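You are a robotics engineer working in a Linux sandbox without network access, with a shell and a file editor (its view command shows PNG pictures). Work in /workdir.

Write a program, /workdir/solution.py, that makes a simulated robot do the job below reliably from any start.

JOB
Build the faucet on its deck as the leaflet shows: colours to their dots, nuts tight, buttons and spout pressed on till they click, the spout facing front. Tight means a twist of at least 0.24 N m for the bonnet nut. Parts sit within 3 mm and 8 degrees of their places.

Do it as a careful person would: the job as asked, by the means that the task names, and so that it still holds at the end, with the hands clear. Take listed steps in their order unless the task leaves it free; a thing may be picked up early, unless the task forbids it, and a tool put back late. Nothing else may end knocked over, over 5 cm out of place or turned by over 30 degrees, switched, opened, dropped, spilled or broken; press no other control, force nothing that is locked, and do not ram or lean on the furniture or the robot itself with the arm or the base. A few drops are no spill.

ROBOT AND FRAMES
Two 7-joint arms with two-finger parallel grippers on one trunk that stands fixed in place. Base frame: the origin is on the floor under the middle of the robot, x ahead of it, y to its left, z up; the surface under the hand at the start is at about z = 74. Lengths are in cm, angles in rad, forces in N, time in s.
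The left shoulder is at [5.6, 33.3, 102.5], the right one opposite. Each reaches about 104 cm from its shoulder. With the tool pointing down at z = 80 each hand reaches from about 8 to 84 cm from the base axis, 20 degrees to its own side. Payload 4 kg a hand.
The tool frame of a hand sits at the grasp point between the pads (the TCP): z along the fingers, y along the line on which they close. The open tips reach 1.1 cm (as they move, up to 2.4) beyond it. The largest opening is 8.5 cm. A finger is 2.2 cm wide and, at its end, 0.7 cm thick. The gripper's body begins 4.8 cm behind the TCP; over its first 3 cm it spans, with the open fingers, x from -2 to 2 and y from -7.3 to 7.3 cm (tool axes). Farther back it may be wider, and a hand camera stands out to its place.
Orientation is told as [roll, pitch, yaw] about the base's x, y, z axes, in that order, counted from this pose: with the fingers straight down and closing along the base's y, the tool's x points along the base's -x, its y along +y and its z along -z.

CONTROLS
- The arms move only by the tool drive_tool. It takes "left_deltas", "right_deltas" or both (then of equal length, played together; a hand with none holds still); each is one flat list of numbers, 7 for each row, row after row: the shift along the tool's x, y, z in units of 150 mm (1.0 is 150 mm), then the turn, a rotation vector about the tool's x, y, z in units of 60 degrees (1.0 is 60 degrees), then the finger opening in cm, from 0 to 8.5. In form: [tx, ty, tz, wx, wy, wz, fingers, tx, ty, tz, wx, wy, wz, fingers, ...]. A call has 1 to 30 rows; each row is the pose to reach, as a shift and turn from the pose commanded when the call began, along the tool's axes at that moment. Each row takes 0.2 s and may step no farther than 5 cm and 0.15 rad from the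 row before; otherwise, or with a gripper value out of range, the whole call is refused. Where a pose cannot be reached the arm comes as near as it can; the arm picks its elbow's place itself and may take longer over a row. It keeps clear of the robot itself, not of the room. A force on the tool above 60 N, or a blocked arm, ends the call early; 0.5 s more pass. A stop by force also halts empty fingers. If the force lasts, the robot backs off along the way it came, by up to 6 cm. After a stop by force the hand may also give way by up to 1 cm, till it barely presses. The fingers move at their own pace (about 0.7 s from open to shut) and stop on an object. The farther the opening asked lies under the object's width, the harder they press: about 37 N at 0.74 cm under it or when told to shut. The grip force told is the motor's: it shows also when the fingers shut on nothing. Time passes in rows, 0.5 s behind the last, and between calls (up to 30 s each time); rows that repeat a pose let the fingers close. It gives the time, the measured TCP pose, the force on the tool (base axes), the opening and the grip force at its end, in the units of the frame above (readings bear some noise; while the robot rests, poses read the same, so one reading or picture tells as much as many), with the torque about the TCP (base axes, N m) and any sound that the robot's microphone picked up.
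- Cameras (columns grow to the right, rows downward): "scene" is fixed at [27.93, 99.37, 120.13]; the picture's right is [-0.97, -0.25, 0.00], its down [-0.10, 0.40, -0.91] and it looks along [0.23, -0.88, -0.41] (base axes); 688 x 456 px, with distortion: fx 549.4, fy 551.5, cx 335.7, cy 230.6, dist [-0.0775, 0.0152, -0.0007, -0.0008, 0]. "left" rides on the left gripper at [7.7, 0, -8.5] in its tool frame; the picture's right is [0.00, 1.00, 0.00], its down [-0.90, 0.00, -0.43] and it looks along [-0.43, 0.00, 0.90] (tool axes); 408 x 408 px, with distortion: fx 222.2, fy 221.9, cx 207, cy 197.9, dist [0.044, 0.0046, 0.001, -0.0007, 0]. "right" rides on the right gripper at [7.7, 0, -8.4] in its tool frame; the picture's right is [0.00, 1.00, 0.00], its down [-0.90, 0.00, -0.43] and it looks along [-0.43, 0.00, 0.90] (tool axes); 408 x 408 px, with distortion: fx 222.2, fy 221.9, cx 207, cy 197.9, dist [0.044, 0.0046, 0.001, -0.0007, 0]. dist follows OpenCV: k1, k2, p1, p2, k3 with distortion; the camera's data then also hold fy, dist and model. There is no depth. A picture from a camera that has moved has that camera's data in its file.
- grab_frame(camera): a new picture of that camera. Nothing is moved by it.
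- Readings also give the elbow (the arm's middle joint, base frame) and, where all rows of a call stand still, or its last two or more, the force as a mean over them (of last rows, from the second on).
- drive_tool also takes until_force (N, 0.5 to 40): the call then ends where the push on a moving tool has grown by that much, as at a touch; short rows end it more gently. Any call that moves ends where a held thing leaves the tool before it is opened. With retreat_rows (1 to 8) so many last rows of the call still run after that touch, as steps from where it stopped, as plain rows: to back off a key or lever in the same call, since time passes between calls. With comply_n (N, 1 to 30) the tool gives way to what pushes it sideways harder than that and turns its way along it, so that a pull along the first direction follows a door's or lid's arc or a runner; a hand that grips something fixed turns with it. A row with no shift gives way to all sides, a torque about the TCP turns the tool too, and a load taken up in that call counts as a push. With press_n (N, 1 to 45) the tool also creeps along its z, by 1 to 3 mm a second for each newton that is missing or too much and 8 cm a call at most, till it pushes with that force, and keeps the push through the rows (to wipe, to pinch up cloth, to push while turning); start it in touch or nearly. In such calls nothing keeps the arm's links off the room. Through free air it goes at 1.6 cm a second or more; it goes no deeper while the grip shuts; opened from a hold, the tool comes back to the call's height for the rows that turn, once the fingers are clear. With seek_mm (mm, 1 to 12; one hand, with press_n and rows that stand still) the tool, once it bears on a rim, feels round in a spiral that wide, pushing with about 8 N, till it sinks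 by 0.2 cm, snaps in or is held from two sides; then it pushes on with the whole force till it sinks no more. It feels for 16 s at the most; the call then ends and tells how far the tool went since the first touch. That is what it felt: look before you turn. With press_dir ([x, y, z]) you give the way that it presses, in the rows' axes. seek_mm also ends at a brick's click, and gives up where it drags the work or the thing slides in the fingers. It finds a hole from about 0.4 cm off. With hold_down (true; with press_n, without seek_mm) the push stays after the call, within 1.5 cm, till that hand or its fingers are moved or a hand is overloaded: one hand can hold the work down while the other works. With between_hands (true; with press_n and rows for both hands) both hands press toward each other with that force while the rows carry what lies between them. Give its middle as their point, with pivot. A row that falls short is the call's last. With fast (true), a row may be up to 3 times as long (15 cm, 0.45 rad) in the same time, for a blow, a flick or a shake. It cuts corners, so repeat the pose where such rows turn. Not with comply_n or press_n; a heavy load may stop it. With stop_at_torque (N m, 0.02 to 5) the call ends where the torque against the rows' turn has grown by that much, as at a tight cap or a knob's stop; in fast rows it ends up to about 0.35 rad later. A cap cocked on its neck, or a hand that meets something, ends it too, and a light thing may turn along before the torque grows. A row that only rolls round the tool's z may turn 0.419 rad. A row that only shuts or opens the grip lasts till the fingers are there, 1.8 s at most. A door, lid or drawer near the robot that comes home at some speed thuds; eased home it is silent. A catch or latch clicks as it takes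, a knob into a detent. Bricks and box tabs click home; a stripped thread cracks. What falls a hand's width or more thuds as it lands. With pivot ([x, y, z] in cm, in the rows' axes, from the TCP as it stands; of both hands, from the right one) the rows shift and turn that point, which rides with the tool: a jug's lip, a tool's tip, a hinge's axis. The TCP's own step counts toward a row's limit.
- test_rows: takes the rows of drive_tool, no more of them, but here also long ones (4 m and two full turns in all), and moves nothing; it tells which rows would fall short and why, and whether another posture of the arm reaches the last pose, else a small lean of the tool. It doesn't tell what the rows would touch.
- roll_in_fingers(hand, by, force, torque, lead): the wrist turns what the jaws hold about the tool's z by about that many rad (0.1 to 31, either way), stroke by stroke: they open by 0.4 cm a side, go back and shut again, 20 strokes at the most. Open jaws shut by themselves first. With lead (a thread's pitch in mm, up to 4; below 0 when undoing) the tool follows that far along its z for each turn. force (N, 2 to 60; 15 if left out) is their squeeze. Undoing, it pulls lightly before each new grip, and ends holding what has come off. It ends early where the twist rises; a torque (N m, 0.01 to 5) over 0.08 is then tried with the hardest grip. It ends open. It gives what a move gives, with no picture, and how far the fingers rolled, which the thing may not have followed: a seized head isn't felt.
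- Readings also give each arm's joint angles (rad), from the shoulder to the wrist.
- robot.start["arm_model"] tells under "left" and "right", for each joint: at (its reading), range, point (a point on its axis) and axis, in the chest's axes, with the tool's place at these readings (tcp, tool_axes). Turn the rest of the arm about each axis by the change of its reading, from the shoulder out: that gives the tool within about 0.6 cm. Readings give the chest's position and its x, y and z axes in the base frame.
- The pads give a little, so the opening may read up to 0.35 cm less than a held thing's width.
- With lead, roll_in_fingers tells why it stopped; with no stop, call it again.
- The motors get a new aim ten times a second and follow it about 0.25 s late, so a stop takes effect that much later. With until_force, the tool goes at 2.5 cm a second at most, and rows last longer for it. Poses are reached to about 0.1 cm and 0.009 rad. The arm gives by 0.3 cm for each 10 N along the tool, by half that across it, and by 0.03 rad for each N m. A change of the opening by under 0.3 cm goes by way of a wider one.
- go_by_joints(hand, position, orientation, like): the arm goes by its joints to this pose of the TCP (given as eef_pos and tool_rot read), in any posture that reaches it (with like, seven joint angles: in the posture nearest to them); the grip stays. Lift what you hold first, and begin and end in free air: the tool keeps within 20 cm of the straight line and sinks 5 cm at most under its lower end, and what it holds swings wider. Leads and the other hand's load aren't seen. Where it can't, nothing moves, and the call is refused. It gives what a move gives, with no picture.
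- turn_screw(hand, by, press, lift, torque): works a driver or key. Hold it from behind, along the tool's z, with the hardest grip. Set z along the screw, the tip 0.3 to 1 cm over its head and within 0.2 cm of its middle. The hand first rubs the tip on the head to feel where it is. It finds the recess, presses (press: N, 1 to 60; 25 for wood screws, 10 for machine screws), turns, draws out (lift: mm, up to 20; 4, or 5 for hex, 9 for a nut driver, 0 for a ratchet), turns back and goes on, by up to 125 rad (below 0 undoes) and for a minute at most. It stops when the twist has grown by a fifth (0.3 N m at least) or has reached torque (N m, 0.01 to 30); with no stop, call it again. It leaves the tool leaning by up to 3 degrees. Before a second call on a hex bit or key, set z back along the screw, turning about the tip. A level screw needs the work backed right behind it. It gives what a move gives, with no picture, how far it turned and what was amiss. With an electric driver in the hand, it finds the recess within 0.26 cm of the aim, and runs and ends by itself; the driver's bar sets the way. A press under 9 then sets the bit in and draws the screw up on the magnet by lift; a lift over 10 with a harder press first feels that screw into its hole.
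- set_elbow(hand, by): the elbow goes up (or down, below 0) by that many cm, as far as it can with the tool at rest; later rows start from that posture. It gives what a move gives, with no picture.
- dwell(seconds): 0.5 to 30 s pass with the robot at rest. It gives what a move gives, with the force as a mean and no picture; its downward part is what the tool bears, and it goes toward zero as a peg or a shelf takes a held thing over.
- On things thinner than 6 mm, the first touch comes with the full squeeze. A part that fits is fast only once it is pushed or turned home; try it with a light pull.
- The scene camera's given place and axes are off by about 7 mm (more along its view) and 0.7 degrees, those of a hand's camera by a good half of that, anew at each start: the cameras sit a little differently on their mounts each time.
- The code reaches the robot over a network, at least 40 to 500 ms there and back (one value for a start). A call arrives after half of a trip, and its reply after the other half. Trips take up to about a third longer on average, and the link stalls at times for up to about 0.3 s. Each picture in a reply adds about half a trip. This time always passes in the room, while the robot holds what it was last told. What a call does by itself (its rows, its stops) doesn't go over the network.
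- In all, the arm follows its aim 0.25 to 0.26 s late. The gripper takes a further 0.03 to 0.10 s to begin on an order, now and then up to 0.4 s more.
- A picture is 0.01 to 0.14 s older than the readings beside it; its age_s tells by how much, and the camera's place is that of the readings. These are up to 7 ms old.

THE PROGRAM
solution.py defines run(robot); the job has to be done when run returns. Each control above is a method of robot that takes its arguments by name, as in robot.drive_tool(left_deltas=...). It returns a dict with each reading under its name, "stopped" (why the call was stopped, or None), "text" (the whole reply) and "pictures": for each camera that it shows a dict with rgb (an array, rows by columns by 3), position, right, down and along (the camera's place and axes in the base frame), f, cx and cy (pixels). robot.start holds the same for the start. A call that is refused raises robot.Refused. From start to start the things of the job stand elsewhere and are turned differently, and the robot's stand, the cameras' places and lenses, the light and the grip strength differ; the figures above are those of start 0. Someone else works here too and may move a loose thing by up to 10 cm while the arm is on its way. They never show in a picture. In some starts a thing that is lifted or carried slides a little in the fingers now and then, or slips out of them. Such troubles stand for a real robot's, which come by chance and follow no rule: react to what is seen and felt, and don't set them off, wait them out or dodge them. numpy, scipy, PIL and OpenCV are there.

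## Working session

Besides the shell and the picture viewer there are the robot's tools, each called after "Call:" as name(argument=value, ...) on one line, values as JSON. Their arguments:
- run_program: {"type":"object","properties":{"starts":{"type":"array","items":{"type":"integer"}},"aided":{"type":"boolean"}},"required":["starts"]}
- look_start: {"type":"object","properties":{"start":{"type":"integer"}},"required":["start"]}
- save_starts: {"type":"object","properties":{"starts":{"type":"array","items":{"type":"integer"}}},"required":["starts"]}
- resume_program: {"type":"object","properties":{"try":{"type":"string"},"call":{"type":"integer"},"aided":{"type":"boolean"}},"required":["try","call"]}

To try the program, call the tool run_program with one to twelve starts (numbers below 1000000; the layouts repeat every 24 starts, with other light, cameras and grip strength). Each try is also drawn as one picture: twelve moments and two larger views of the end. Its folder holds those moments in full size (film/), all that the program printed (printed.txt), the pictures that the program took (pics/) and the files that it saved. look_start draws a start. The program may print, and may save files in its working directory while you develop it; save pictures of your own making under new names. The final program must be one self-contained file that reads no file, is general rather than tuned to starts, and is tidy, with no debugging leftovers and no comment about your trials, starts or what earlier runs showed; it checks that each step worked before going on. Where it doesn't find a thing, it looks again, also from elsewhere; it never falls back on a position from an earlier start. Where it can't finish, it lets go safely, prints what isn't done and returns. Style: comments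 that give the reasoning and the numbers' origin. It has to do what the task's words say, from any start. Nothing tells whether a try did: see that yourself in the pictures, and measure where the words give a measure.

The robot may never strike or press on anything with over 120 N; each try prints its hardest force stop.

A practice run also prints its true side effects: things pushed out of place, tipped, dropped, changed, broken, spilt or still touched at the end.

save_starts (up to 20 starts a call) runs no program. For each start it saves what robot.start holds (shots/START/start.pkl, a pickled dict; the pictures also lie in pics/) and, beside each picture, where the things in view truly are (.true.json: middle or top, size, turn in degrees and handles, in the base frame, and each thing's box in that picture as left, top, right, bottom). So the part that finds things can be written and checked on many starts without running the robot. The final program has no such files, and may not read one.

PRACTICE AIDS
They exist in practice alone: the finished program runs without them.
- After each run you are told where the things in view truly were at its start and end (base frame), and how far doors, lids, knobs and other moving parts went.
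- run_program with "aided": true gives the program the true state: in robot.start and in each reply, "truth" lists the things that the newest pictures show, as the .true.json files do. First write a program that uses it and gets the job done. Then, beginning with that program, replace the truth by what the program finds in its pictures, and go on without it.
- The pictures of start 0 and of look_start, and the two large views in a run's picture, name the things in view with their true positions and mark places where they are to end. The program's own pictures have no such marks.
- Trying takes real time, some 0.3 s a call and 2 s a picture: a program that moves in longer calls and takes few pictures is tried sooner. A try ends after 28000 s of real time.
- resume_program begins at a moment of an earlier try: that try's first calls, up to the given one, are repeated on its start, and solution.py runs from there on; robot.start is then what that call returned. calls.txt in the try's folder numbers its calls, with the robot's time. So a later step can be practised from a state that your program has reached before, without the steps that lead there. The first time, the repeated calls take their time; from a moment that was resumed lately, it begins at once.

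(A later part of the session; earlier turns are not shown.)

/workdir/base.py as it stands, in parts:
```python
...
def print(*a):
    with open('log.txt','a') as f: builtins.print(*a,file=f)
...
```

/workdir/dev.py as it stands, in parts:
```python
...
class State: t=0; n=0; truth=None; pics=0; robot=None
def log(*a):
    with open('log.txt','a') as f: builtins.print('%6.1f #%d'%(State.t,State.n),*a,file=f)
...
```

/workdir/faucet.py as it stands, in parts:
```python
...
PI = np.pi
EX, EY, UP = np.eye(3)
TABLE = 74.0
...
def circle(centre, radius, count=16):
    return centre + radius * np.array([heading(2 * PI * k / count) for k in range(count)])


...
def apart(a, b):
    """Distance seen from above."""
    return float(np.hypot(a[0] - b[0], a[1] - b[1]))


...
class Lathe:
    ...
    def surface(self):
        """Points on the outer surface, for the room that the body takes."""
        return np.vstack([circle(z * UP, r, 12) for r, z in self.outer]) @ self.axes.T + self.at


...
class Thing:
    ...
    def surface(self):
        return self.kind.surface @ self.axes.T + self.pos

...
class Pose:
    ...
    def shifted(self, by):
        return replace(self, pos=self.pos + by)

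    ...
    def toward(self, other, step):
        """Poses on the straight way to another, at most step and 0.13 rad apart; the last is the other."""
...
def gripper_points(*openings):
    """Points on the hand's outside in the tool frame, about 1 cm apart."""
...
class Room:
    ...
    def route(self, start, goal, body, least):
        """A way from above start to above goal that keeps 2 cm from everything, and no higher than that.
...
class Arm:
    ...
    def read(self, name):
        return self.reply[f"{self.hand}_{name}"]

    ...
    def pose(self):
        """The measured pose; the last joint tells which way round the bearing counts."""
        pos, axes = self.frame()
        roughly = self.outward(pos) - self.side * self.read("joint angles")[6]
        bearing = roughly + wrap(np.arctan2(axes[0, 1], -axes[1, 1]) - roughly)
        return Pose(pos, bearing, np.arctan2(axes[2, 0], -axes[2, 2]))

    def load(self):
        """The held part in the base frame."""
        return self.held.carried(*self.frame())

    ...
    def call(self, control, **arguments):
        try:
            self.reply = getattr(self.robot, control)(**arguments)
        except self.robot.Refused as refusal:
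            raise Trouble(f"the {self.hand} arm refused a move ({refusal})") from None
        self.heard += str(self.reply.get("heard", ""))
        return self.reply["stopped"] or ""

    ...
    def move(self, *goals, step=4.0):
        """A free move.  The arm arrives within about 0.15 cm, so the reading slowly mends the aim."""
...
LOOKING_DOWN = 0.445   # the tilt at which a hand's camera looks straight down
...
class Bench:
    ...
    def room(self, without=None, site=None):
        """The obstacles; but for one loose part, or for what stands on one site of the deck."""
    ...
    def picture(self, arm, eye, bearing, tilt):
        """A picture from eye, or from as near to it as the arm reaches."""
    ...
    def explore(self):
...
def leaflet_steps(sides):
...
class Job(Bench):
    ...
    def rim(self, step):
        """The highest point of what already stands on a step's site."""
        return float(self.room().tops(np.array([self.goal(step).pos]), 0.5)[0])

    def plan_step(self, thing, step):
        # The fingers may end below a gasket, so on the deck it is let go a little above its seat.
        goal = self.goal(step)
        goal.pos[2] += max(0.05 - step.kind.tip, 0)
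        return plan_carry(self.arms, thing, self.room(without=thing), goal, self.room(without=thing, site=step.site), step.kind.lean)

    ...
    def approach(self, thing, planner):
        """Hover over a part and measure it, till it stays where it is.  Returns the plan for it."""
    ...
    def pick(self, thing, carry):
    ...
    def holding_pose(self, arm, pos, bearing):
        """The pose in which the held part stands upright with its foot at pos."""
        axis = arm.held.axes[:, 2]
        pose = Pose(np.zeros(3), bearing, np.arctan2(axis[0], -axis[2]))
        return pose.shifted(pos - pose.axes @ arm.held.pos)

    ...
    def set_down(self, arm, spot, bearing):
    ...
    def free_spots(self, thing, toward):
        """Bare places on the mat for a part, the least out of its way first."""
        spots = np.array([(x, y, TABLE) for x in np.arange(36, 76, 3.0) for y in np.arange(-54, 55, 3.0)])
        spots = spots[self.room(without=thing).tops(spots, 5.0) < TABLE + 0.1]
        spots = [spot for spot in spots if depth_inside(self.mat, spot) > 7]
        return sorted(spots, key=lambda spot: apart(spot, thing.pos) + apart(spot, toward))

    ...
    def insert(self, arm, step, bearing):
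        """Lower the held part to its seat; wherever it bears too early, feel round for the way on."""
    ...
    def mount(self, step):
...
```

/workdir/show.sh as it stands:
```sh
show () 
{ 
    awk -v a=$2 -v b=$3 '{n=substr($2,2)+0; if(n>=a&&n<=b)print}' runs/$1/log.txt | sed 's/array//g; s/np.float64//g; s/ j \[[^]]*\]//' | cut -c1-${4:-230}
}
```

Call:
run_program(starts=[0,38,25], aided=true)

```text
start 0: the program ran to its end; ended at 638 s after 259 calls; force stops 0; side effects: none; picture: runs/018_start0/film.png
truly, at the start (base frame, cm): faucet display deck middle [54.9, -1.8, 78.7], turned -90.0 degrees; base gasket middle [65.1, 13.9, 75.6], turned -88.0 degrees; base gasket middle [65.4, 5.1, 75.6], turned -88.0 degrees; base gasket middle [65.7, -3.7, 75.6], turned -88.0 degrees; red cartridge middle [38.5, 15.4, 77.6], turned 116.0 degrees; valve cover middle [53.8, 53.8, 76.3], turned -70.0 degrees; cross handle middle [70.5, -25.0, 75.0], turned -90.0 degrees; blue cartridge middle [68.1, 24.3, 77.6], turned -55.0 degrees; valve cover middle [81.7, 30.5, 76.3], turned -52.0 degrees; cross handle middle [76.1, -37.2, 75.0], turned -16.0 degrees; spout flange middle [61.9, -25.5, 74.7], turned -95.0 degrees; swivel bush middle [68.9, -15.9, 75.0], turned 102.0 degrees; sprayer collar middle [42.1, -24.9, 75.5], turned -77.0 degrees; side sprayer middle [37.4, -10.2, 79.4], turned -65.0 degrees; bonnet nut middle [66.5, 35.6, 74.8], turned 73.0 degrees; red index button middle [56.9, 41.8, 74.7], turned 90.0 degrees
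truly, at the end (base frame, cm): faucet display deck middle [54.9, -1.8, 78.7], turned -90.0 degrees; base gasket middle [65.1, 13.9, 75.6], turned -88.0 degrees; base gasket middle [65.4, 5.1, 75.6], turned -88.0 degrees; base gasket middle [65.7, -3.7, 75.6], turned -88.0 degrees; red cartridge middle [54.9, 12.4, 81.8], turned 121.0 degrees; valve cover middle [53.8, 53.8, 76.3], turned -70.0 degrees; blue cartridge middle [54.9, -8.0, 81.8], turned -88.0 degrees; valve cover middle [81.7, 30.5, 76.3], turned -52.0 degrees; spout flange middle [61.9, -25.5, 74.7], turned -95.0 degrees; swivel bush middle [68.9, -15.9, 75.0], turned 102.0 degrees; sprayer collar middle [42.1, -24.9, 75.5], turned -77.0 degrees; side sprayer middle [37.4, -10.2, 79.4], turned -65.0 degrees; bonnet nut middle [54.9, 12.4, 80.4], turned 32.0 degrees; red index button middle [56.9, 41.8, 74.7], turned 90.0 degrees; bonnet nut middle [54.9, -8.0, 80.4], turned 138.0 degrees; blue index button middle [74.5, 32.9, 74.7], turned 82.0 degrees

start 38: the program ran to its end; ended at 214 s after 97 calls; force stops 0; side effects: none; picture: runs/018_start38/film.png
truly, at the start (base frame, cm): faucet display deck middle [58.3, -18.0, 78.7], turned -91.0 degrees; base gasket middle [69.8, -13.2, 75.6], turned -90.0 degrees; base gasket middle [69.8, -22.0, 75.6], turned -90.0 degrees; base gasket middle [69.9, -30.8, 75.6], turned -90.0 degrees; red cartridge middle [72.0, 7.7, 77.6], turned -61.0 degrees; valve cover middle [35.7, -7.6, 76.3], turned -90.0 degrees; cross handle middle [34.5, -46.2, 75.0], turned -38.0 degrees; blue cartridge middle [43.1, -10.3, 77.6], turned 19.0 degrees; valve cover middle [81.8, 15.8, 76.3], turned -94.0 degrees; cross handle middle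 [70.2, -46.3, 75.0], turned 12.0 degrees; spout flange middle [81.1, -46.0, 74.7], turned -121.0 degrees; swivel bush middle [73.8, -37.9, 75.0], turned 155.0 degrees; sprayer collar middle [46.4, -24.4, 75.5], turned -8.0 degrees; side sprayer middle [69.9, -71.5, 79.4], turned 92.0 degrees; bonnet nut middle [65.8, 11.5, 74.8], turned 111.0 degrees; red index button middle [69.1, 23.0, 74.7], turned 81.0 degrees
truly, at the end (base frame, cm): faucet display deck middle [58.3, -18.0, 78.7], turned -91.0 degrees; base gasket middle [69.8, -13.2, 75.6], turned -90.0 degrees; base gasket middle [69.8, -22.0, 75.6], turned -90.0 degrees; base gasket middle [69.9, -30.8, 75.6], turned -90.0 degrees; red cartridge middle [58.6, -3.8, 81.8], turned -75.0 degrees; valve cover middle [35.7, -7.6, 76.3], turned -90.0 degrees; cross handle middle [34.5, -46.2, 75.0], turned -38.0 degrees; blue cartridge middle [43.1, -10.3, 77.6], turned 19.0 degrees; valve cover middle [81.8, 15.8, 76.3], turned -94.0 degrees; cross handle middle [70.2, -46.3, 75.0], turned 12.0 degrees; spout flange middle [81.1, -46.0, 74.7], turned -121.0 degrees; swivel bush middle [73.8, -37.9, 75.0], turned 155.0 degrees; sprayer collar middle [46.4, -24.4, 75.5], turned -8.0 degrees; side sprayer middle [69.9, -71.5, 79.4], turned 92.0 degrees; bonnet nut middle [68.0, 2.0, 74.8], turned 115.0 degrees; red index button middle [69.1, 23.0, 74.7], turned 81.0 degrees
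CRASH

start 25: the program ran to its end; ended at 602 s after 267 calls; force stops 0; side effects: none; picture: runs/018_start25/film.png
truly, at the start (base frame, cm): faucet display deck middle [60.4, 3.5, 78.7], turned -89.0 degrees; base gasket middle [74.8, 11.2, 75.6], turned -94.0 degrees; base gasket middle [74.2, 2.4, 75.6], turned -94.0 degrees; base gasket middle [73.5, -6.4, 75.6], turned -94.0 degrees; red cartridge middle [78.2, 20.9, 77.6], turned -115.0 degrees; valve cover middle [75.1, 34.0, 76.3], turned -61.0 degrees; cross handle middle [91.5, -28.8, 75.0], turned -122.0 degrees; blue cartridge middle [45.4, -0.7, 77.6], turned 74.0 degrees; valve cover middle [42.2, 26.7, 76.3], turned -94.0 degrees; cross handle middle [77.5, -31.4, 75.0], turned -120.0 degrees; spout flange middle [71.8, -17.8, 74.7], turned 79.0 degrees; swivel bush middle [46.7, -29.8, 75.0], turned -161.0 degrees; sprayer collar middle [48.2, -17.7, 75.5], turned 35.0 degrees; side sprayer middle [49.3, -10.4, 79.4], turned -83.0 degrees; bonnet nut middle [70.5, 21.8, 74.8], turned 127.0 degrees; red index button middle [77.7, 40.3, 74.7], turned -28.0 degrees
truly, at the end (base frame, cm): faucet display deck middle [60.4, 3.5, 78.7], turned -89.0 degrees; base gasket middle [74.8, 11.2, 75.6], turned -94.0 degrees; base gasket middle [74.2, 2.4, 75.6], turned -94.0 degrees; base gasket middle [73.5, -6.4, 75.6], turned -94.0 degrees; red cartridge middle [60.2, 17.7, 81.8], turned -122.0 degrees; cross handle middle [91.5, -28.8, 75.0], turned -122.0 degrees; blue cartridge middle [60.4, -2.7, 81.8], turned 48.0 degrees; valve cover middle [42.2, 26.7, 76.3], turned -94.0 degrees; cross handle middle [77.5, -31.4, 75.0], turned -120.0 degrees; spout flange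 middle [71.8, -17.8, 74.7], turned 79.0 degrees; swivel bush middle [46.7, -29.8, 75.0], turned -161.0 degrees; sprayer collar middle [48.2, -17.7, 75.5], turned 35.0 degrees; side sprayer middle [49.3, -10.4, 79.4], turned -83.0 degrees; bonnet nut middle [60.2, 17.7, 80.4], turned 104.0 degrees; bonnet nut middle [60.4, -2.7, 80.4], turned 32.0 degrees; blue index button middle [55.2, 40.8, 74.7], turned 118.0 degrees
```

```bash
cd /workdir && for s in 0 25; do echo == $s; grep -h '!step' runs/018_start$s/log.txt | awk '{printf "%s:%s:%s ", $4,$5,$6; if (NR%36==0) print ""}'; done; tail -12 runs/018_start38/log.txt | cut -c1-200
```

```text
== 0
-8.8:-8.0:-0.03 -7.1:-7.0:0.0 -5.9:-5.0:0.01 -4.6:-4.0:0.03 -3.0:-3.0:0.08 -1.4:-1.0:0.05 -0.1:0.0:-0.07 1.5:2.0:0.02 2.7:3.0:-0.07 4.3:5.0:0.11 5.4:6.0:0.06 6.8:7.0:0.08 8.3:9.0:-0.07 9.5:10.0:0.3 10.8:11.0:0.05 12.3:13.0:0.07 13.5:14.0:0.21 14.7:15.0:0.49 16.3:15.0:0.5 17.8:15.0:0.38 19.7:16.0:0.13 20.9:16.0:0.3 22.3:16.0:0.29 23.8:16.0:0.26 25.2:16.0:0.22 26.9:16.0:0.27 28.3:16.0:0.19 29.9:17.0:0.02 31.1:17.0:0.18 32.5:17.0:0.03 34.3:17.0:0.05 35.7:17.0:0.03 36.8:17.0:0.17 38.2:17.0:0.35 39.2:17.0:0.29 40.4:17.0:0.6 
-9.0:nan:0.07 -7.2:nan:0.06 -6.1:nan:0.05 -4.4:nan:0.06 -3.3:nan:0.01 -1.6:nan:0.04 -0.4:nan:0.0 1.2:nan:0.05 2.4:nan:0.04 4.1:nan:0.07 5.3:nan:0.12 6.7:nan:0.08 8.2:nan:0.13 9.7:nan:0.16 10.8:nan:0.15 12.2:nan:0.16 13.9:nan:0.32 14.9:nan:0.38 16.2:nan:0.43 17.5:nan:0.4 18.7:nan:0.5 20.3:nan:0.49 22.3:nan:0.16 23.1:nan:0.4 24.9:nan:0.39 26.4:nan:0.37 27.6:nan:0.25 29.2:nan:0.3 31.0:nan:0.22 32.5:nan:0.23 33.6:nan:0.19 35.5:nan:0.19 36.7:nan:0.16 38.4:nan:0.01 39.6:nan:-0.01 41.1:nan:0.1 
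== 25
-8.8:-9.0:-0.01 -7.5:-8.0:-0.03 -5.8:-6.0:-0.03 -4.7:-5.0:0.07 -3.0:-3.0:0.1 -1.7:-2.0:0.11 -0.1:0.0:0.06 1.1:1.0:0.09 2.5:3.0:0.12 4.0:4.0:0.13 5.5:5.0:0.08 6.8:7.0:0.15 8.0:8.0:0.25 9.5:10.0:0.26 10.7:11.0:0.34 12.0:12.0:0.41 13.6:12.0:0.35 14.8:12.0:0.26 16.7:13.0:0.34 17.8:13.0:0.27 19.3:13.0:0.32 20.9:13.0:0.13 22.5:13.0:0.22 23.8:13.0:0.23 25.2:13.0:0.14 26.5:13.0:0.14 28.1:13.0:0.05 29.8:13.0:-0.03 31.3:13.0:-0.09 32.4:13.0:0.07 33.6:13.0:0.15 34.8:14.0:0.29 36.1:14.0:0.49 37.6:15.0:0.55 38.9:16.0:0.56 40.3:16.0:0.6 
-8.5:-8.0:0.04 -7.0:-7.0:0.06 -5.6:-5.0:0.0 -4.4:-4.0:0.06 -2.8:-2.0:0.05 -1.6:-1.0:0.04 -0.0:1.0:0.06 1.4:2.0:0.14 2.8:3.0:0.14 4.2:5.0:0.13 5.6:6.0:0.18 6.8:7.0:0.14 8.2:9.0:0.23 9.6:10.0:0.31 10.9:11.0:0.4 12.1:12.0:0.45 13.8:12.0:0.31 15.1:13.0:0.35 16.8:13.0:0.31 18.2:13.0:0.34 19.9:13.0:0.26 21.1:13.0:0.21 22.5:13.0:0.22 24.2:13.0:0.17 25.5:13.0:0.16 27.1:13.0:0.15 28.5:13.0:0.11 30.3:13.0:0.01 31.5:13.0:0.03 32.8:13.0:0.1 34.0:13.0:0.18 35.2:14.0:0.35 36.6:14.0:0.45 37.8:15.0:0.54 39.0:16.0:0.41 40.6:16.0:0.47 
         ~~~~~~~~~~~~~^^^^^^^^^^^^^
  File "solution.py", line 39, in nut
    for k in (3,4,8,9): j.mount(steps[k])
                        ~~~~~~~^^^^^^^^^^
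  File "/workdir/faucet.py", line 1403, in mount
    self.pick(thing, carry)
    ~~~~~~~~~^^^^^^^^^^^^^^
  File "/workdir/faucet.py", line 1276, in pick
    raise Trouble(f"the jaws did not close on the {thing.name}")
faucet.Trouble: the jaws did not close on the bonnet nut

 213.9 #97 END cpu 21.878223995
```

```bash
cd /workdir && grep -l "left the tool" runs/*/log.txt; . ./show.sh; for r in 012_start0 013_start7; do n=$(grep -m1 "left the tool" runs/$r/log.txt | sed 's/.*#\([0-9]*\) .*/\1/'); echo == $r $n; show $r $((n-4)) $((n+1)) 260; done; python3 summ.py 012_start0 013_start7 | cut -c1-200
```

```text
runs/010_start0/log.txt
runs/011_start0/log.txt
runs/012_start0/log.txt
runs/013_start7/log.txt
runs/017_start33/log.txt
runs/017_start38/log.txt
== 012_start0 281
 857.2 #277   . drive r 6 {'until_force': 4} [76.15, -37.26, 76.53] [-0.003, -0.002, -2.639] F [0.2, -1.0, 0.2] w 5.52 0.0  
 858.6 #278   . drive r 3  [76.12, -37.16, 76.54] [-0.003, -0.002, -2.639] F [-0.2, -0.1, 0.5] w 5.52 0.1  
 860.6 #279   . drive r 4  [76.12, -37.16, 76.54] [-0.003, -0.002, -2.639] F [0.1, 0.3, 0.4] w 3.26 36.4  
 860.6 #279 grip cross handle 3.26 36.4 [-0.04  0.   -0.09] 0.5 0.0
 860.6 #280 held gripped cross handle across 0.01 q 0.40 true [(([-0.07,  0.03,  0.  ]), 0, -16.0)]
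 864.1 #281   . drive r 20  [65.32, -22.13, 80.13] [-0.002, 0.0, -2.496] F [-0.3, 2.9, 2.2] w 1.8 0.1 stopped in row 12 (right hand): the held thing left the tool 
 864.1 #281 PRINT cross handle at the right valve: the part left the fingers
 869.8 #282   . drive r 24  [41.86, -52.11, 100.13] [0.002, -0.004, 3.136] F [0.1, 0.4, 0.3] w 1.8 0.0  
== 013_start7 313
 995.1 #309   . drive r 5 {'until_force': 4} [51.98, -46.14, 76.19] [-0.004, 0.005, -2.627] F [0.3, 0.2, 0.0] w 7.41 0.0  
 996.7 #310   . drive r 3  [52.15, -46.13, 76.31] [-0.004, 0.005, -2.627] F [-0.2, 0.2, 0.6] w 7.41 0.0  
 998.8 #311   . drive r 4  [52.16, -46.14, 76.33] [0.0, -0.004, -2.626] F [-0.4, -0.6, -0.1] w 5.14 39.9  
 998.8 #311 grip spout flange 5.14 39.9 [0.04 0.02 0.1 ] 0.52 0.0
 998.8 #312 held gripped spout flange across 0.02 q 0.55 true [(([ 0.1 , -0.02, -0.  ]), 0, -82.0)]
1001.5 #313   . drive r 25  [53.2, -38.37, 80.73] [-0.002, 0.005, -2.576] F [0.7, 2.5, 0.2] w 3.68 0.1 stopped in row 7 (right hand): the held thing left the tool 
1001.5 #313 PRINT spout flange at the middle post: the part left the fingers
1005.9 #314   . drive r 17  [41.83, -52.25, 99.79] [0.0, -0.003, 3.142] F [-0.2, 0.2, -0.1] w 3.68 0.0  
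== runs/012_start0 seeks 10
446.4 #151 held above valve cover across 0.62 q 0.20 true [(([-0.03, -0.05,  1.8 ]), 0, -114.0)]
505.7 #159 PRINT valve cover at the left valve: the valve cover did not go on
596.1 #201 sight red index button 2.5 0.61 [ 1.13 -0.87  0.  ] 0.0
864.1 #281   . drive r 20  [65.32, -22.13, 80.13] [-0.002, 0.0, -2.496] F [-0.3, 2.9, 2.2] w 1.8 0.1 stopped in row 12 (right hand): the held thing left the tool
864.1 #281 PRINT cross handle at the right valve: the part left the fingers
1184.0 #422 PRINT done
1184.0 #422 END cpu 17.916317256
== runs/013_start7 seeks 5
64.4 #27 missing [('cartridge', 'red', 1)]
314.4 #89 held gripped gasket across -0.11 q 0.42 true [(([-0.  ,  0.08, -0.1 ]), 4, -96.0)]
321.1 #93 held above gasket across -0.07 q 0.56 true [(([-0.01, -0.04, -0.15]), 4, -81.0)]
1001.5 #313   . drive r 25  [53.2, -38.37, 80.73] [-0.002, 0.005, -2.576] F [0.7, 2.5, 0.2] w 3.68 0.1 stopped in row 7 (right hand): the held thing left the tool
1001.5 #313 PRINT spout flange at the middle post: the part left the fingers
1111.6 #361 held above spout across 0.51 q 0.38 true []
1186.7 #399 PRINT done
1210.5 #405 END cpu 138.598451275
```

```bash
cd /workdir && cat > wrapper_drop.py <<'EOF'
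import sys,os
sys.path.insert(0,'/workdir')
import cv2; cv2.setNumThreads(1)
import dev, faucet as F, numpy as np, pickle
from faucet import *
from dev import log
def drops(robot):
    j=F.Job(robot); j.explore(); steps=leaflet_steps(j.deck.sides); rng=np.random.default_rng(int(abs(j.deck.pos[1])*100))
    def state(): return dict(deck=(j.deck.pos,j.deck.yaw,j.deck.sides),leaflet=j.leaflet,mat=j.mat,fixtures=j.fixtures,pedestals=j.pedestals,loose=[(t.kind.name,t.colour,t.pos,t.axes) for t in j.loose],mounted=[(t.kind.name,t.colour,t.pos,t.axes) for t in j.mounted])
    for k,step in enumerate(steps):
        try:
            if k==0: j.mount(step); continue
            parts=[t for t in j.loose if (t.kind,t.colour)==(step.kind,step.colour) and j.plan_step(t,step)]
            if not parts: continue
            th=parts[0]; carry=j.approach(th,lambda p:j.plan_step(p,step)); j.pick(th,carry); arm=carry.arm
            goal=j.goal(step); above=j.holding_pose(arm,np.r_[goal.pos[:2],j.rim(step)+0.7],carry.put.bearing)
            body=gripper_points(arm.read('width'))
            way=j.room().route(arm.aim,above,np.vstack([body,arm.held.surface()]),0)
            poses=[arm.aim]
            for g in [way[0]]+way: poses+=poses[-1].toward(g,3.5)
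            poses=poses[1:]; n=int(rng.integers(min(4,len(poses)-1),len(poses)))
            poses=(poses+2*poses[-1:])[:n+2][:30]
            rows=[]; o,A=arm.aim.pos,arm.aim.axes
            for i,p in enumerate(poses):
                rows+=[*((p.pos-o)@A/15),*(Rotation.from_matrix(A.T@p.axes).as_rotvec()/(PI/3)),arm.opening if i<len(poses)-2 else step.kind.width+1.5]
            arm.call('drive_tool',**{arm.hand+'_deltas':[float(x) for x in rows]}); arm.aim=arm.pose(); arm.opening=step.kind.width+1.5
            lost=arm.load(); arm.held=None; first=dev.State.n
            arm.move(arm.aim.shifted(8*UP),step=2.0)
            for dx,dy in ((-7,-7),(2,-7),(2,7),(-7,7)):
                j.picture(arm,np.r_[lost.pos[:2]+(dx,dy),TABLE+27],0.0,LOOKING_DOWN)
            T=[t for t in dev.State.truth if step.kind.name in t['name'] and (step.colour or '') in t['name']]
            T=sorted(T,key=lambda t:apart(t['centre'],lost.pos))[:1]
            log('!drop',lost.name,lost.pos,[(np.array(t['centre'])[:2]-lost.pos[:2],t['tilt'],t['foot_top_z']) for t in T],arm.heard); arm.heard=''
            pickle.dump(dict(state(),lost=(lost.kind.name,lost.colour,lost.pos,lost.axes),range=(first,dev.State.n),true=T),open('drop%02d.pkl'%k,'wb'))
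            for t in T: j.fixtures=j.fixtures+[(circle(np.array(t['centre']),max(t['size'])/2),t['foot_top_z'][1])]
        except Trouble as e:
            log('!trouble',e)
            for a in j.arms:
                if a.held: j.set_down(a,j.free_spots(a.load(),a.load().pos)[0],a.aim.bearing)
def run(robot): dev.run(robot,drops)
EOF
cp wrapper_drop.py solution.py; python3 - <<'EOF'
import re,glob,numpy as np
np.set_printoptions(suppress=True,precision=2,linewidth=200)
R={}
for f in glob.glob('/workdir/runs/015*/log.txt')+glob.glob('/workdir/runs/013*/log.txt'):
    for l in open(f):
        m=re.search(r'after (.*?) dz (\S+) q (\S+) \[(.*?)\] q (\S+) true',l)
        if m: R.setdefault(m.group(1).replace('red ','').replace('blue ',''),[]).append([float(m.group(2)),float(m.group(3)),np.hypot(*map(float,m.group(4).split())),float(m.group(5))])
for k,r in R.items():
    r=np.array(r); print('%-15s'%k,len(r),'dz',np.percentile(r[:,0],[0,10,50,90,100]),'q',np.percentile(r[:,1],[0,10,50]),'off',np.percentile(r[:,2],[50,90,100]),'q2',np.percentile(r[:,3],[0,10,50]))
EOF
```

```text
gasket          42 dz [-0.47 -0.26 -0.03  0.1   0.13] q [0.5  0.56 0.61] off [0.06 0.11 0.15] q2 [0.59 0.61 0.64]
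cartridge       27 dz [0.01 0.03 0.1  0.23 0.75] q [0.43 0.47 0.52] off [0.07 0.14 0.16] q2 [0.44 0.48 0.54]
bonnet nut      27 dz [-0.25 -0.18 -0.09 -0.02  0.02] q [0.52 0.55 0.58] off [0.04 0.06 0.07] q2 [0.52 0.55 0.58]
valve cover     26 dz [-0.63 -0.43 -0.18  0.22  0.71] q [0.3  0.34 0.39] off [0.09 0.17 0.22] q2 [0.33 0.35 0.41]
cross handle    22 dz [-0.32 -0.15 -0.04  0.14  0.19] q [0.29 0.3  0.36] off [0.07 0.1  0.13] q2 [0.31 0.34 0.37]
index button    26 dz [-0.32 -0.27 -0.06  0.07  0.2 ] q [0.47 0.51 0.54] off [0.07 0.15 0.2 ] q2 [0.5  0.52 0.56]
swivel bush     13 dz [-0.4  -0.23 -0.14  0.08  0.41] q [0.56 0.61 0.63] off [0.08 0.12 0.13] q2 [0.59 0.62 0.65]
spout flange    13 dz [-0.26 -0.24 -0.04  0.14  0.19] q [0.42 0.43 0.46] off [0.07 0.12 0.14] q2 [0.45 0.46 0.49]
spout           13 dz [-1.56 -1.29 -0.66 -0.06 -0.01] q [0.28 0.31 0.33] off [0.27 0.35 0.45] q2 [0.29 0.3  0.35]
sprayer collar  13 dz [-0.2  -0.14 -0.02  0.26  1.16] q [0.22 0.42 0.55] off [0.1  0.19 0.52] q2 [0.31 0.51 0.62]
side sprayer    11 dz [-0.22 -0.19 -0.06  0.14  0.46] q [0.38 0.41 0.5 ] off [0.08 0.16 0.23] q2 [0.51 0.52 0.53]
```

Call:
run_program(starts=[13,15,16,17,18,21], aided=true)

```text
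start 13: the program ran to its end; ended at 737 s after 369 calls; force stops 0; side effects: none; picture: runs/019_start13/film.png
truly, at the start (base frame, cm): faucet display deck middle [57.2, -4.3, 78.7], turned -89.0 degrees; base gasket middle [68.7, 5.0, 75.6], turned -87.0 degrees; base gasket middle [69.2, -3.8, 75.6], turned -87.0 degrees; base gasket middle [69.6, -12.6, 75.6], turned -87.0 degrees; red cartridge middle [44.7, 1.6, 77.6], turned -38.0 degrees; valve cover middle [83.8, 30.2, 76.3], turned -157.0 degrees; cross handle middle [71.9, -24.6, 75.0], turned 112.0 degrees; blue cartridge middle [69.7, 44.2, 77.6], turned 176.0 degrees; valve cover middle [68.5, 19.5, 76.3], turned 179.0 degrees; cross handle middle [85.4, -28.5, 75.0], turned -64.0 degrees; spout flange middle [64.9, -33.7, 74.7], turned -101.0 degrees; swivel bush middle [69.4, -44.3, 75.0], turned 159.0 degrees; sprayer collar middle [34.6, -8.5, 75.5], turned -176.0 degrees; side sprayer middle [45.1, -5.9, 79.4], turned 153.0 degrees; bonnet nut middle [60.9, 32.0, 74.8], turned -168.0 degrees; red index button middle [69.4, 34.8, 74.7], turned 108.0 degrees
truly, at the end (base frame, cm): faucet display deck middle [57.2, -4.3, 78.7], turned -89.0 degrees; base gasket middle [57.0, 9.9, 77.6], turned -87.0 degrees; base gasket middle [65.7, -7.1, 75.0], turned -75.0 degrees; base gasket middle [65.7, -8.0, 74.6], turned -91.0 degrees; red cartridge middle [37.2, 1.5, 75.5], turned -61.0 degrees; valve cover middle [51.1, 43.2, 76.3], turned -51.0 degrees; cross handle middle [68.8, -17.2, 75.3], turned 130.0 degrees; blue cartridge middle [61.9, 9.5, 81.0], turned 148.0 degrees; valve cover middle [66.4, 18.2, 76.5], turned 132.0 degrees; cross handle middle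 [80.1, -35.0, 75.0], turned -63.0 degrees; spout flange middle [57.2, -0.3, 78.1], turned -76.0 degrees; swivel bush middle [73.9, -0.5, 75.0], turned -174.0 degrees; sprayer collar middle [36.9, -13.4, 75.5], turned 29.0 degrees; side sprayer middle [69.0, -32.4, 75.5], turned 2.0 degrees; bonnet nut middle [59.3, 23.2, 75.8], turned 164.0 degrees; red index button middle [61.7, 18.3, 75.0], turned -78.0 degrees

start 15: the program ran to its end; ended at 643 s after 342 calls; force stops 0; side effects: none; picture: runs/019_start15/film.png
truly, at the start (base frame, cm): faucet display deck middle [58.2, -9.9, 78.7], turned -92.0 degrees; base gasket middle [72.9, -0.9, 75.6], turned -101.0 degrees; base gasket middle [71.3, -9.6, 75.6], turned -101.0 degrees; base gasket middle [69.7, -18.2, 75.6], turned -101.0 degrees; red cartridge middle [71.2, 12.2, 77.6], turned 139.0 degrees; valve cover middle [50.7, 19.9, 76.3], turned -46.0 degrees; cross handle middle [73.6, -36.3, 75.0], turned 9.0 degrees; blue cartridge middle [47.6, 26.8, 77.6], turned 58.0 degrees; valve cover middle [80.0, 29.2, 76.3], turned 152.0 degrees; cross handle middle [46.4, -33.8, 75.0], turned -94.0 degrees; spout flange middle [47.5, -51.3, 74.7], turned 126.0 degrees; swivel bush middle [70.8, -28.3, 75.0], turned 180.0 degrees; sprayer collar middle [64.4, -53.2, 75.5], turned -174.0 degrees; side sprayer middle [87.9, -38.7, 79.4], turned -134.0 degrees; bonnet nut middle [77.8, 20.0, 74.8], turned -11.0 degrees; red index button middle [63.8, 39.8, 74.7], turned 158.0 degrees
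truly, at the end (base frame, cm): faucet display deck middle [58.2, -9.9, 78.7], turned -92.0 degrees; base gasket middle [63.6, -4.4, 77.6], turned -101.0 degrees; base gasket middle [61.7, -14.6, 77.6], turned -86.0 degrees; base gasket middle [58.6, 4.2, 77.6], turned -94.0 degrees; red cartridge middle [56.4, 10.5, 75.5], turned 66.0 degrees; valve cover middle [53.5, 5.5, 79.7], turned -25.0 degrees; cross handle middle [62.2, -4.5, 78.8], turned 71.0 degrees; blue cartridge middle [56.2, -9.8, 78.5], turned 16.0 degrees; valve cover middle [61.3, 11.8, 77.2], turned 144.0 degrees; cross handle middle [52.4, -24.7, 78.4], turned -93.0 degrees; spout flange middle [47.5, -51.3, 74.7], turned 126.0 degrees; swivel bush middle [69.9, -28.8, 75.0], turned -172.0 degrees; sprayer collar middle [61.4, -40.0, 77.6], turned -163.0 degrees; side sprayer middle [77.1, -27.2, 75.5], turned 28.0 degrees; bonnet nut middle [77.8, 20.0, 74.8], turned -11.0 degrees; red index button middle [57.8, 9.4, 77.3], turned 152.0 degrees

start 16: the program ran to its end; ended at 631 s after 332 calls; force stops 0; side effects: none; picture: runs/019_start16/film.png
truly, at the start (base frame, cm): faucet display deck middle [56.6, -7.4, 78.7], turned -90.0 degrees; base gasket middle [67.2, 0.8, 75.6], turned -81.0 degrees; base gasket middle [68.6, -7.9, 75.6], turned -81.0 degrees; base gasket middle [69.9, -16.6, 75.6], turned -81.0 degrees; red cartridge middle [40.5, -0.4, 77.6], turned -129.0 degrees; valve cover middle [82.8, 36.3, 76.3], turned -95.0 degrees; cross handle middle [70.5, -35.0, 75.0], turned -90.0 degrees; blue cartridge middle [41.2, 14.5, 77.6], turned -164.0 degrees; valve cover middle [82.1, 18.4, 76.3], turned 31.0 degrees; cross handle middle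 [67.7, -44.3, 75.0], turned 13.0 degrees; spout flange middle [50.7, -53.3, 74.7], turned 85.0 degrees; swivel bush middle [68.9, -26.2, 75.0], turned -21.0 degrees; sprayer collar middle [38.0, -40.9, 75.5], turned -86.0 degrees; side sprayer middle [45.7, -33.8, 79.4], turned -89.0 degrees; bonnet nut middle [69.3, 24.8, 74.8], turned 80.0 degrees; red index button middle [82.4, 28.5, 74.7], turned 67.0 degrees
truly, at the end (base frame, cm): faucet display deck middle [56.6, -7.4, 78.7], turned -90.0 degrees; base gasket middle [59.7, -9.6, 77.6], turned -65.0 degrees; base gasket middle [56.7, -3.5, 82.1], turned -36.0 degrees; base gasket middle [56.6, 6.8, 77.6], turned -88.0 degrees; red cartridge middle [44.8, 1.5, 77.6], turned -117.0 degrees; valve cover middle [61.3, -5.1, 80.0], turned -157.0 degrees; cross handle middle [68.9, -32.3, 75.0], turned -90.0 degrees; blue cartridge middle [53.9, -6.4, 78.5], turned -155.0 degrees; valve cover middle [72.3, 14.5, 77.2], turned 25.0 degrees; cross handle middle [64.6, -17.9, 75.0], turned -45.0 degrees; spout flange middle [50.7, -53.3, 74.7], turned 85.0 degrees; swivel bush middle [68.9, -26.2, 75.0], turned -21.0 degrees; sprayer collar middle [54.0, -24.5, 78.9], turned -69.0 degrees; side sprayer middle [38.9, -32.3, 75.5], turned -88.0 degrees; bonnet nut middle [60.7, 14.6, 74.8], turned 68.0 degrees; bonnet nut middle [69.4, 13.7, 74.8], turned -64.0 degrees

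start 17: the program ran to its end; ended at 555 s after 292 calls; force stops 0; side effects: none; picture: runs/019_start17/film.png
truly, at the start (base frame, cm): faucet display deck middle [55.5, -3.3, 78.7], turned -89.0 degrees; base gasket middle [71.4, 6.8, 75.6], turned -105.0 degrees; base gasket middle [69.1, -1.7, 75.6], turned -105.0 degrees; base gasket middle [66.8, -10.1, 75.6], turned -105.0 degrees; red cartridge middle [43.1, 19.6, 77.6], turned 63.0 degrees; valve cover middle [78.3, 33.3, 76.3], turned 166.0 degrees; cross handle middle [69.9, -27.1, 75.0], turned 49.0 degrees; blue cartridge middle [65.0, 14.3, 77.6], turned -86.0 degrees; valve cover middle [63.1, 45.1, 76.3], turned 138.0 degrees; cross handle middle [82.3, -36.7, 75.0], turned 119.0 degrees; spout flange middle [36.0, -26.3, 74.7], turned -99.0 degrees; swivel bush middle [81.9, -48.2, 75.0], turned 41.0 degrees; sprayer collar middle [67.7, -40.1, 75.5], turned -100.0 degrees; side sprayer middle [32.9, -18.0, 79.4], turned 29.0 degrees; bonnet nut middle [68.8, 24.3, 74.8], turned 87.0 degrees; red index button middle [64.5, 32.8, 74.7], turned 120.0 degrees
truly, at the end (base frame, cm): faucet display deck middle [55.5, -3.3, 78.7], turned -89.0 degrees; base gasket middle [59.7, -2.7, 77.6], turned -119.0 degrees; base gasket middle [55.9, 0.8, 82.2], turned -83.0 degrees; base gasket middle [55.4, 10.9, 77.6], turned -85.0 degrees; red cartridge middle [52.3, 13.2, 81.0], turned 52.0 degrees; valve cover middle [78.3, 33.3, 76.3], turned 166.0 degrees; cross handle middle [69.9, -27.1, 75.0], turned 49.0 degrees; blue cartridge middle [66.9, 14.6, 75.5], turned -48.0 degrees; valve cover middle [55.5, -4.7, 79.9], turned -95.0 degrees; cross handle middle [57.8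, -10.9, 78.4], turned -169.0 degrees; spout flange middle [36.0, -26.3, 74.7], turned -99.0 degrees; swivel bush middle [81.9, -48.2, 75.0], turned 41.0 degrees; sprayer collar middle [69.3, -41.5, 75.5], turned -79.0 degrees; side sprayer middle [47.4, -18.1, 79.4], turned 21.0 degrees; bonnet nut middle [68.8, 24.3, 74.8], turned 87.0 degrees; red index button middle [60.3, 28.7, 74.7], turned -38.0 degrees

start 18: the program ran to its end; ended at 753 s after 333 calls; force stops 0; side effects: none; picture: runs/019_start18/film.png
truly, at the start (base frame, cm): faucet display deck middle [62.9, -4.7, 78.7], turned -93.0 degrees; base gasket middle [76.6, 1.6, 75.6], turned -93.0 degrees; base gasket middle [76.2, -7.2, 75.6], turned -93.0 degrees; base gasket middle [75.8, -16.0, 75.6], turned -93.0 degrees; red cartridge middle [78.0, 41.7, 77.6], turned 20.0 degrees; valve cover middle [50.5, 28.2, 76.3], turned -79.0 degrees; cross handle middle [71.7, -31.9, 75.0], turned 173.0 degrees; blue cartridge middle [89.8, 24.0, 77.6], turned 147.0 degrees; valve cover middle [57.2, 46.2, 76.3], turned 156.0 degrees; cross handle middle [91.1, -34.6, 75.0], turned 17.0 degrees; spout flange middle [39.6, -4.4, 74.7], turned 114.0 degrees; swivel bush middle [44.9, -40.5, 75.0], turned 179.0 degrees; sprayer collar middle [49.0, -3.5, 75.5], turned 86.0 degrees; side sprayer middle [44.0, -27.6, 79.4], turned -46.0 degrees; bonnet nut middle [70.3, 28.7, 74.8], turned 98.0 degrees; red index button middle [76.7, 24.5, 74.7], turned 125.0 degrees
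truly, at the end (base frame, cm): faucet display deck middle [62.9, -4.7, 78.7], turned -93.0 degrees; base gasket middle [71.5, 1.2, 74.5], turned -74.0 degrees; base gasket middle [67.9, -9.2, 77.6], turned -67.0 degrees; base gasket middle [63.7, 9.5, 77.6], turned -54.0 degrees; red cartridge middle [60.7, 15.2, 75.5], turned -84.0 degrees; valve cover middle [50.5, 28.2, 76.3], turned -79.0 degrees; cross handle middle [72.3, -31.7, 75.0], turned 170.0 degrees; blue cartridge middle [72.4, -3.7, 75.4], turned -1.0 degrees; valve cover middle [60.6, -5.9, 79.9], turned -19.0 degrees; cross handle middle [91.1, -34.6, 75.0], turned 17.0 degrees; spout flange middle [49.1, -3.2, 76.4], turned 118.0 degrees; swivel bush middle [50.1, -29.2, 75.0], turned 122.0 degrees; sprayer collar middle [45.5, -3.1, 75.5], turned 67.0 degrees; side sprayer middle [50.0, -24.9, 79.4], turned -48.0 degrees; bonnet nut middle [70.3, 28.7, 74.8], turned 98.0 degrees; red index button middle [74.4, 25.5, 74.7], turned 114.0 degrees

start 21: the program ran to its end; ended at 632 s after 289 calls; force stops 0; side effects: none; picture: runs/019_start21/film.png
truly, at the start (base frame, cm): faucet display deck middle [62.4, -1.3, 78.7], turned -89.0 degrees; base gasket middle [73.7, 8.6, 75.6], turned -92.0 degrees; base gasket middle [73.3, -0.1, 75.6], turned -92.0 degrees; base gasket middle [72.9, -8.9, 75.6], turned -92.0 degrees; red cartridge middle [56.3, 41.0, 77.6], turned -81.0 degrees; valve cover middle [76.6, 21.8, 76.3], turned 70.0 degrees; cross handle middle [87.6, -33.2, 75.0], turned 83.0 degrees; blue cartridge middle [49.2, -3.1, 77.6], turned -175.0 degrees; valve cover middle [48.3, 25.1, 76.3], turned -152.0 degrees; cross handle middle [77.1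, -33.9, 75.0], turned -9.0 degrees; spout flange middle [73.7, -24.6, 74.7], turned -112.0 degrees; swivel bush middle [52.4, -22.6, 75.0], turned -124.0 degrees; sprayer collar middle [45.1, -24.5, 75.5], turned 7.0 degrees; side sprayer middle [70.0, -34.6, 79.4], turned -99.0 degrees; bonnet nut middle [67.3, 32.3, 74.8], turned 157.0 degrees; red index button middle [78.3, 40.6, 74.7], turned 115.0 degrees
truly, at the end (base frame, cm): faucet display deck middle [62.4, -1.3, 78.7], turned -89.0 degrees; base gasket middle [62.1, 13.0, 77.6], turned -108.0 degrees; base gasket middle [66.1, 0.1, 77.6], turned -140.0 degrees; base gasket middle [63.4, -7.6, 79.8], turned -78.0 degrees; red cartridge middle [60.4, 21.1, 79.2], turned -101.0 degrees; valve cover middle [84.8, 19.4, 76.4], turned 112.0 degrees; cross handle middle [87.6, -33.2, 75.0], turned 83.0 degrees; blue cartridge middle [49.2, -3.1, 77.6], turned -175.0 degrees; valve cover middle [48.3, 25.1, 76.3], turned -152.0 degrees; cross handle middle [77.1, -33.6, 75.0], turned -9.0 degrees; spout flange middle [67.2, -7.9, 78.1], turned -120.0 degrees; swivel bush middle [53.5, -14.5, 75.0], turned -131.0 degrees; sprayer collar middle [51.1, -21.1, 75.5], turned 21.0 degrees; side sprayer middle [75.2, -43.9, 75.5], turned 85.0 degrees; bonnet nut middle [67.3, 32.3, 74.8], turned 157.0 degrees; red index button middle [79.2, 8.1, 75.0], turned -24.0 degrees
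```

```bash
cd /workdir && cat runs/019*/log.txt | grep -h '!drop' | sed 's/.*!drop //; s/array//g; s/red //; s/blue //' | sort | awk '{printf "%s\n",$0}' | sed 's/\[\(([^]]*\]\)/\1/; s/[()]//g; s/  */ /g' | cut -c1-110; cat runs/019*/log.txt | grep -h '!trouble' | sed 's/.*!trouble//' | sort | uniq -c
```

```text
bonnet nut [58.62 18.7 78.74] [0.78, 4.6 ], 39, [73.7, 77.8]] 
bonnet nut [59.8 8.18 84.33] [0.8 , 3.72], 0, [77.4, 79.0]] 
bonnet nut [60.45 12.1 81.34] [0.25, 2.5 ], 0, [74.0, 75.6]] 
bonnet nut [62.15 12.9 82.19] [ 5.15, 19.4 ], 0, [74.0, 75.6]] 
bonnet nut [63.39 11.68 79.34] [14.41, 8.32], 0, [74.0, 75.6]] 
bonnet nut [67.51 14.34 83.03] [ 2.79, 14.36], 0, [74.0, 75.6]] 
cartridge [ 56.87 -13.47 82.02] [-2.37, 7.17], 101, [76.1, 80.8]] 
cartridge [ 57.98 -16.27 81.89] [-1.78, 6.47], 101, [76.3, 80.6]] 
cartridge [ 62.51 -11.14 82.13] [9.89, 7.44], 107, [73.0, 77.8]] 
cartridge [48.59 3.26 79.12] [-3.79, -1.76], 0, [74.0, 81.1]] 
cartridge [55.38 11. 82.1 ] [-3.08, 2.2 ], 0, [77.4, 84.5]] 
cartridge [57.06 9.8 82.09] [-19.86, -8.3 ], 81, [73.2, 77.8]] 
cartridge [60.93 5.53 81.86] [0.97, 3.97], 0, [77.4, 84.5]] 
cartridge [61.19 17.37 82.3 ] [-0.79, 3.73], 0, [75.7, 82.8]] 
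cartridge [61.85 6.41 81.64] [5.05, 8.19], 81, [73.2, 77.8]] 
cartridge [64.26 7.59 79.74] [-3.16, 4.11], 101, [72.7, 77.4]] 
cartridge [64.84 11.55 81.98] [1.66, 4.25], 0, [74.0, 81.1]] 
cross handle [ 54.69 -21.54 79.86] [-2.29, -3.16], 0, [77.4, 79.4]] 
cross handle [ 61.45 -15.57 81.8 ] [ 3.15, -2.33], 0, [74.0, 76.0]] 
cross handle [ 65.92 -27.94 78.64] [ 2.98, -4.36], 0, [74.0, 76.0]] 
cross handle [ 67.37 -13.93 78.64] [ 1.43, -3.27], 15, [73.2, 77.3]] 
cross handle [ 69.97 -22.67 79.32] [ 2.33, -9.03], 0, [74.0, 76.0]] 
cross handle [55.45 -9.49 84.51] [ 2.35, -1.41], 0, [77.4, 79.4]] 
cross handle [61.14 -1.83 85.11] [ 1.06, -2.67], 0, [77.8, 79.8]] 
gasket [ 57.84 -11.81 85.83] [1.86, 2.31], 0, [77.4, 77.8]] thud
gasket [ 58.04 -16.11 82.64] [3.66, 1.51], 0, [77.4, 77.8]] 
gasket [ 64.48 -10.37 82.33] [3.42, 1.17], 0, [77.4, 77.8]] 
gasket [55.37 0.88 85.48] [ 0.53, -0.08], 69, [79.5, 84.9]] 
gasket [56.63 -3.45 85.43] [ 0.07, -0.05], 55, [79.6, 84.6]] 
gasket [60.29 -4.57 86.52] [-0.59, 1.87], 0, [77.4, 77.8]] 
gasket [60.41 -5.39 85.51] [3.19, 0.99], 0, [77.4, 77.8]] 
gasket [61.34 -8.22 82.11] [4.46, 0.12], 9, [74.0, 75.2]] 
gasket [62.22 2.87 85.39] [ 3.88, -2.77], 180, [77.4, 77.8]] 
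gasket [62.63 -7.6 82.08] [ 1.07, -0.3 ], 58, [76.4, 82.9]] 
gasket [63.06 -0.9 85.53] [7.74, 1.3 ], 138, [73.3, 78.4]] 
gasket [63.43 -6.14 83.13] [ 2.17, -1.86], 9, [74.0, 75.2]] 
index button [ 56.69 -13.71 82.11] [] thud
index button [58.39 -3.49 84.92] [] 
index button [58.44 4.19 82.05] [-0.64, 5.21], 113, [75.8, 78.8]] 
index button [59.15 1.37 86.7 ] [] 
index button [59.18 13.96 82.08] [ 7.22, 11.54], 90, [73.6, 76.3]] 
index button [59.42 20.75 81.32] [0.88, 7.95], 0, [74.0, 75.3]] 
index button [63.7 13.27 82.5 ] [] 
index button [65.44 -1.84 85.4 ] [] 
index button [65.75 19.05 84.82] [ 13.45, -10.95], 90, [73.6, 76.3]] 
index button [65.88 1.05 85.15] [] 
index button [69.44 16.11 82.92] [4.96, 9.39], 0, [74.0, 75.3]] 
index button [72.09 19.79 82.39] [6.41, 5.91], 90, [73.9, 76.1]] 
side sprayer [ 51.13 -18.03 79.23] [-3.73, -0.07], 0, [74.0, 84.8]] 
side sprayer [ 53.92 -22.99 79.06] [-3.92, -1.91], 0, [74.0, 84.8]] 
side sprayer [ 57.47 -19.05 79.04] [ 11.53, -13.35], 87, [72.7, 78.3]] thud
side sprayer [ 75.1 -32.73 75.63] [2. , 5.53], 87, [73.2, 77.8]] 
spout [ 58.93 -41.16 79.02] [-1.73, 40.86], 0, [77.4, 78.8]] 
spout [ 60.59 -10.2 84.86] [-13.09, -41.1 ], 0, [74.0, 75.4]] 
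spout [ 62.92 -32.45 79.01] [-12.22, -20.85], 0, [74.0, 75.4]] 
spout [ 64.73 -35.84 79.05] [-28.73, 9.54], 0, [74.0, 75.4]] 
spout [ 69.22 -30.9 86.56] [-2.02, 23. ], 0, [77.4, 78.8]] thud
spout [ 73.27 -38.52 79.12] [-24.17, 35.32], 46, [73.2, 79.5]] 
spout flange [56.56 -1.51 85.61] [-7.46, -1.69], 46, [73.2, 79.5]] 
spout flange [57.26 -0.16 85.11] [-0.06, -0.14], 0, [77.4, 78.8]] 
spout flange [65.46 -5.14 84.63] [ 1.74, -2.76], 0, [77.4, 78.8]] 
sprayer collar [ 47.15 -14.25 80.44] [-10.25, 0.85], 180, [74.0, 77.0]] 
sprayer collar [ 55.02 -23.66 79.45] [-1.02, -0.84], 0, [77.4, 80.4]] 
sprayer collar [ 55.07 -19.75 79.21] [-3.97, -1.35], 0, [74.0, 77.0]] 
sprayer collar [ 60.49 -35.6 78.1 ] [ 0.91, -4.4 ], 0, [76.1, 79.1]] 
swivel bush [ 51.51 -25.8 82.82] [-1.41, -3.4 ], 180, [74.0, 76.0]] thud
swivel bush [ 56.92 -10.95 79.8 ] [-3.42, -3.55], 0, [74.0, 76.0]] 
swivel bush [ 65.06 -28.8 77.12] [ 1.44, -5. ], 0, [75.4, 77.4]] 
valve cover [ 62.71 -10.99 82.07] [-2.11, 5.09], 95, [76.0, 83.8]] 
valve cover [54.36 2.04 81.93] [-0.86, 3.46], 0, [77.4, 82.1]] 
valve cover [55.66 -9.59 82.05] [-0.16, 4.89], 95, [77.1, 82.7]] 
valve cover [58.87 -9.48 86.46] [2.43, 4.38], 5, [77.3, 82.6]] thud
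valve cover [60.39 12.67 82.17] [6.01, 5.53], 95, [72.7, 80.3]] 
valve cover [61.73 7.8 82.33] [-0.43, 4. ], 26, [73.7, 80.7]] 
valve cover [63.88 14.02 84.61] [-15.58, 11.08], 0, [74.0, 78.7]] 
valve cover [68.59 12.05 77.26] [3.71, 2.45], 24, [73.8, 80.6]] 
valve cover [77.35 20.54 90.28] [-10.95, -2.34], 95, [72.7, 80.3]] thud
      1  the jaws did not close on the cross handle
      1  the jaws did not close on the sprayer collar
      1  the jaws did not close on the valve cover
      2  the part is not in sight
```

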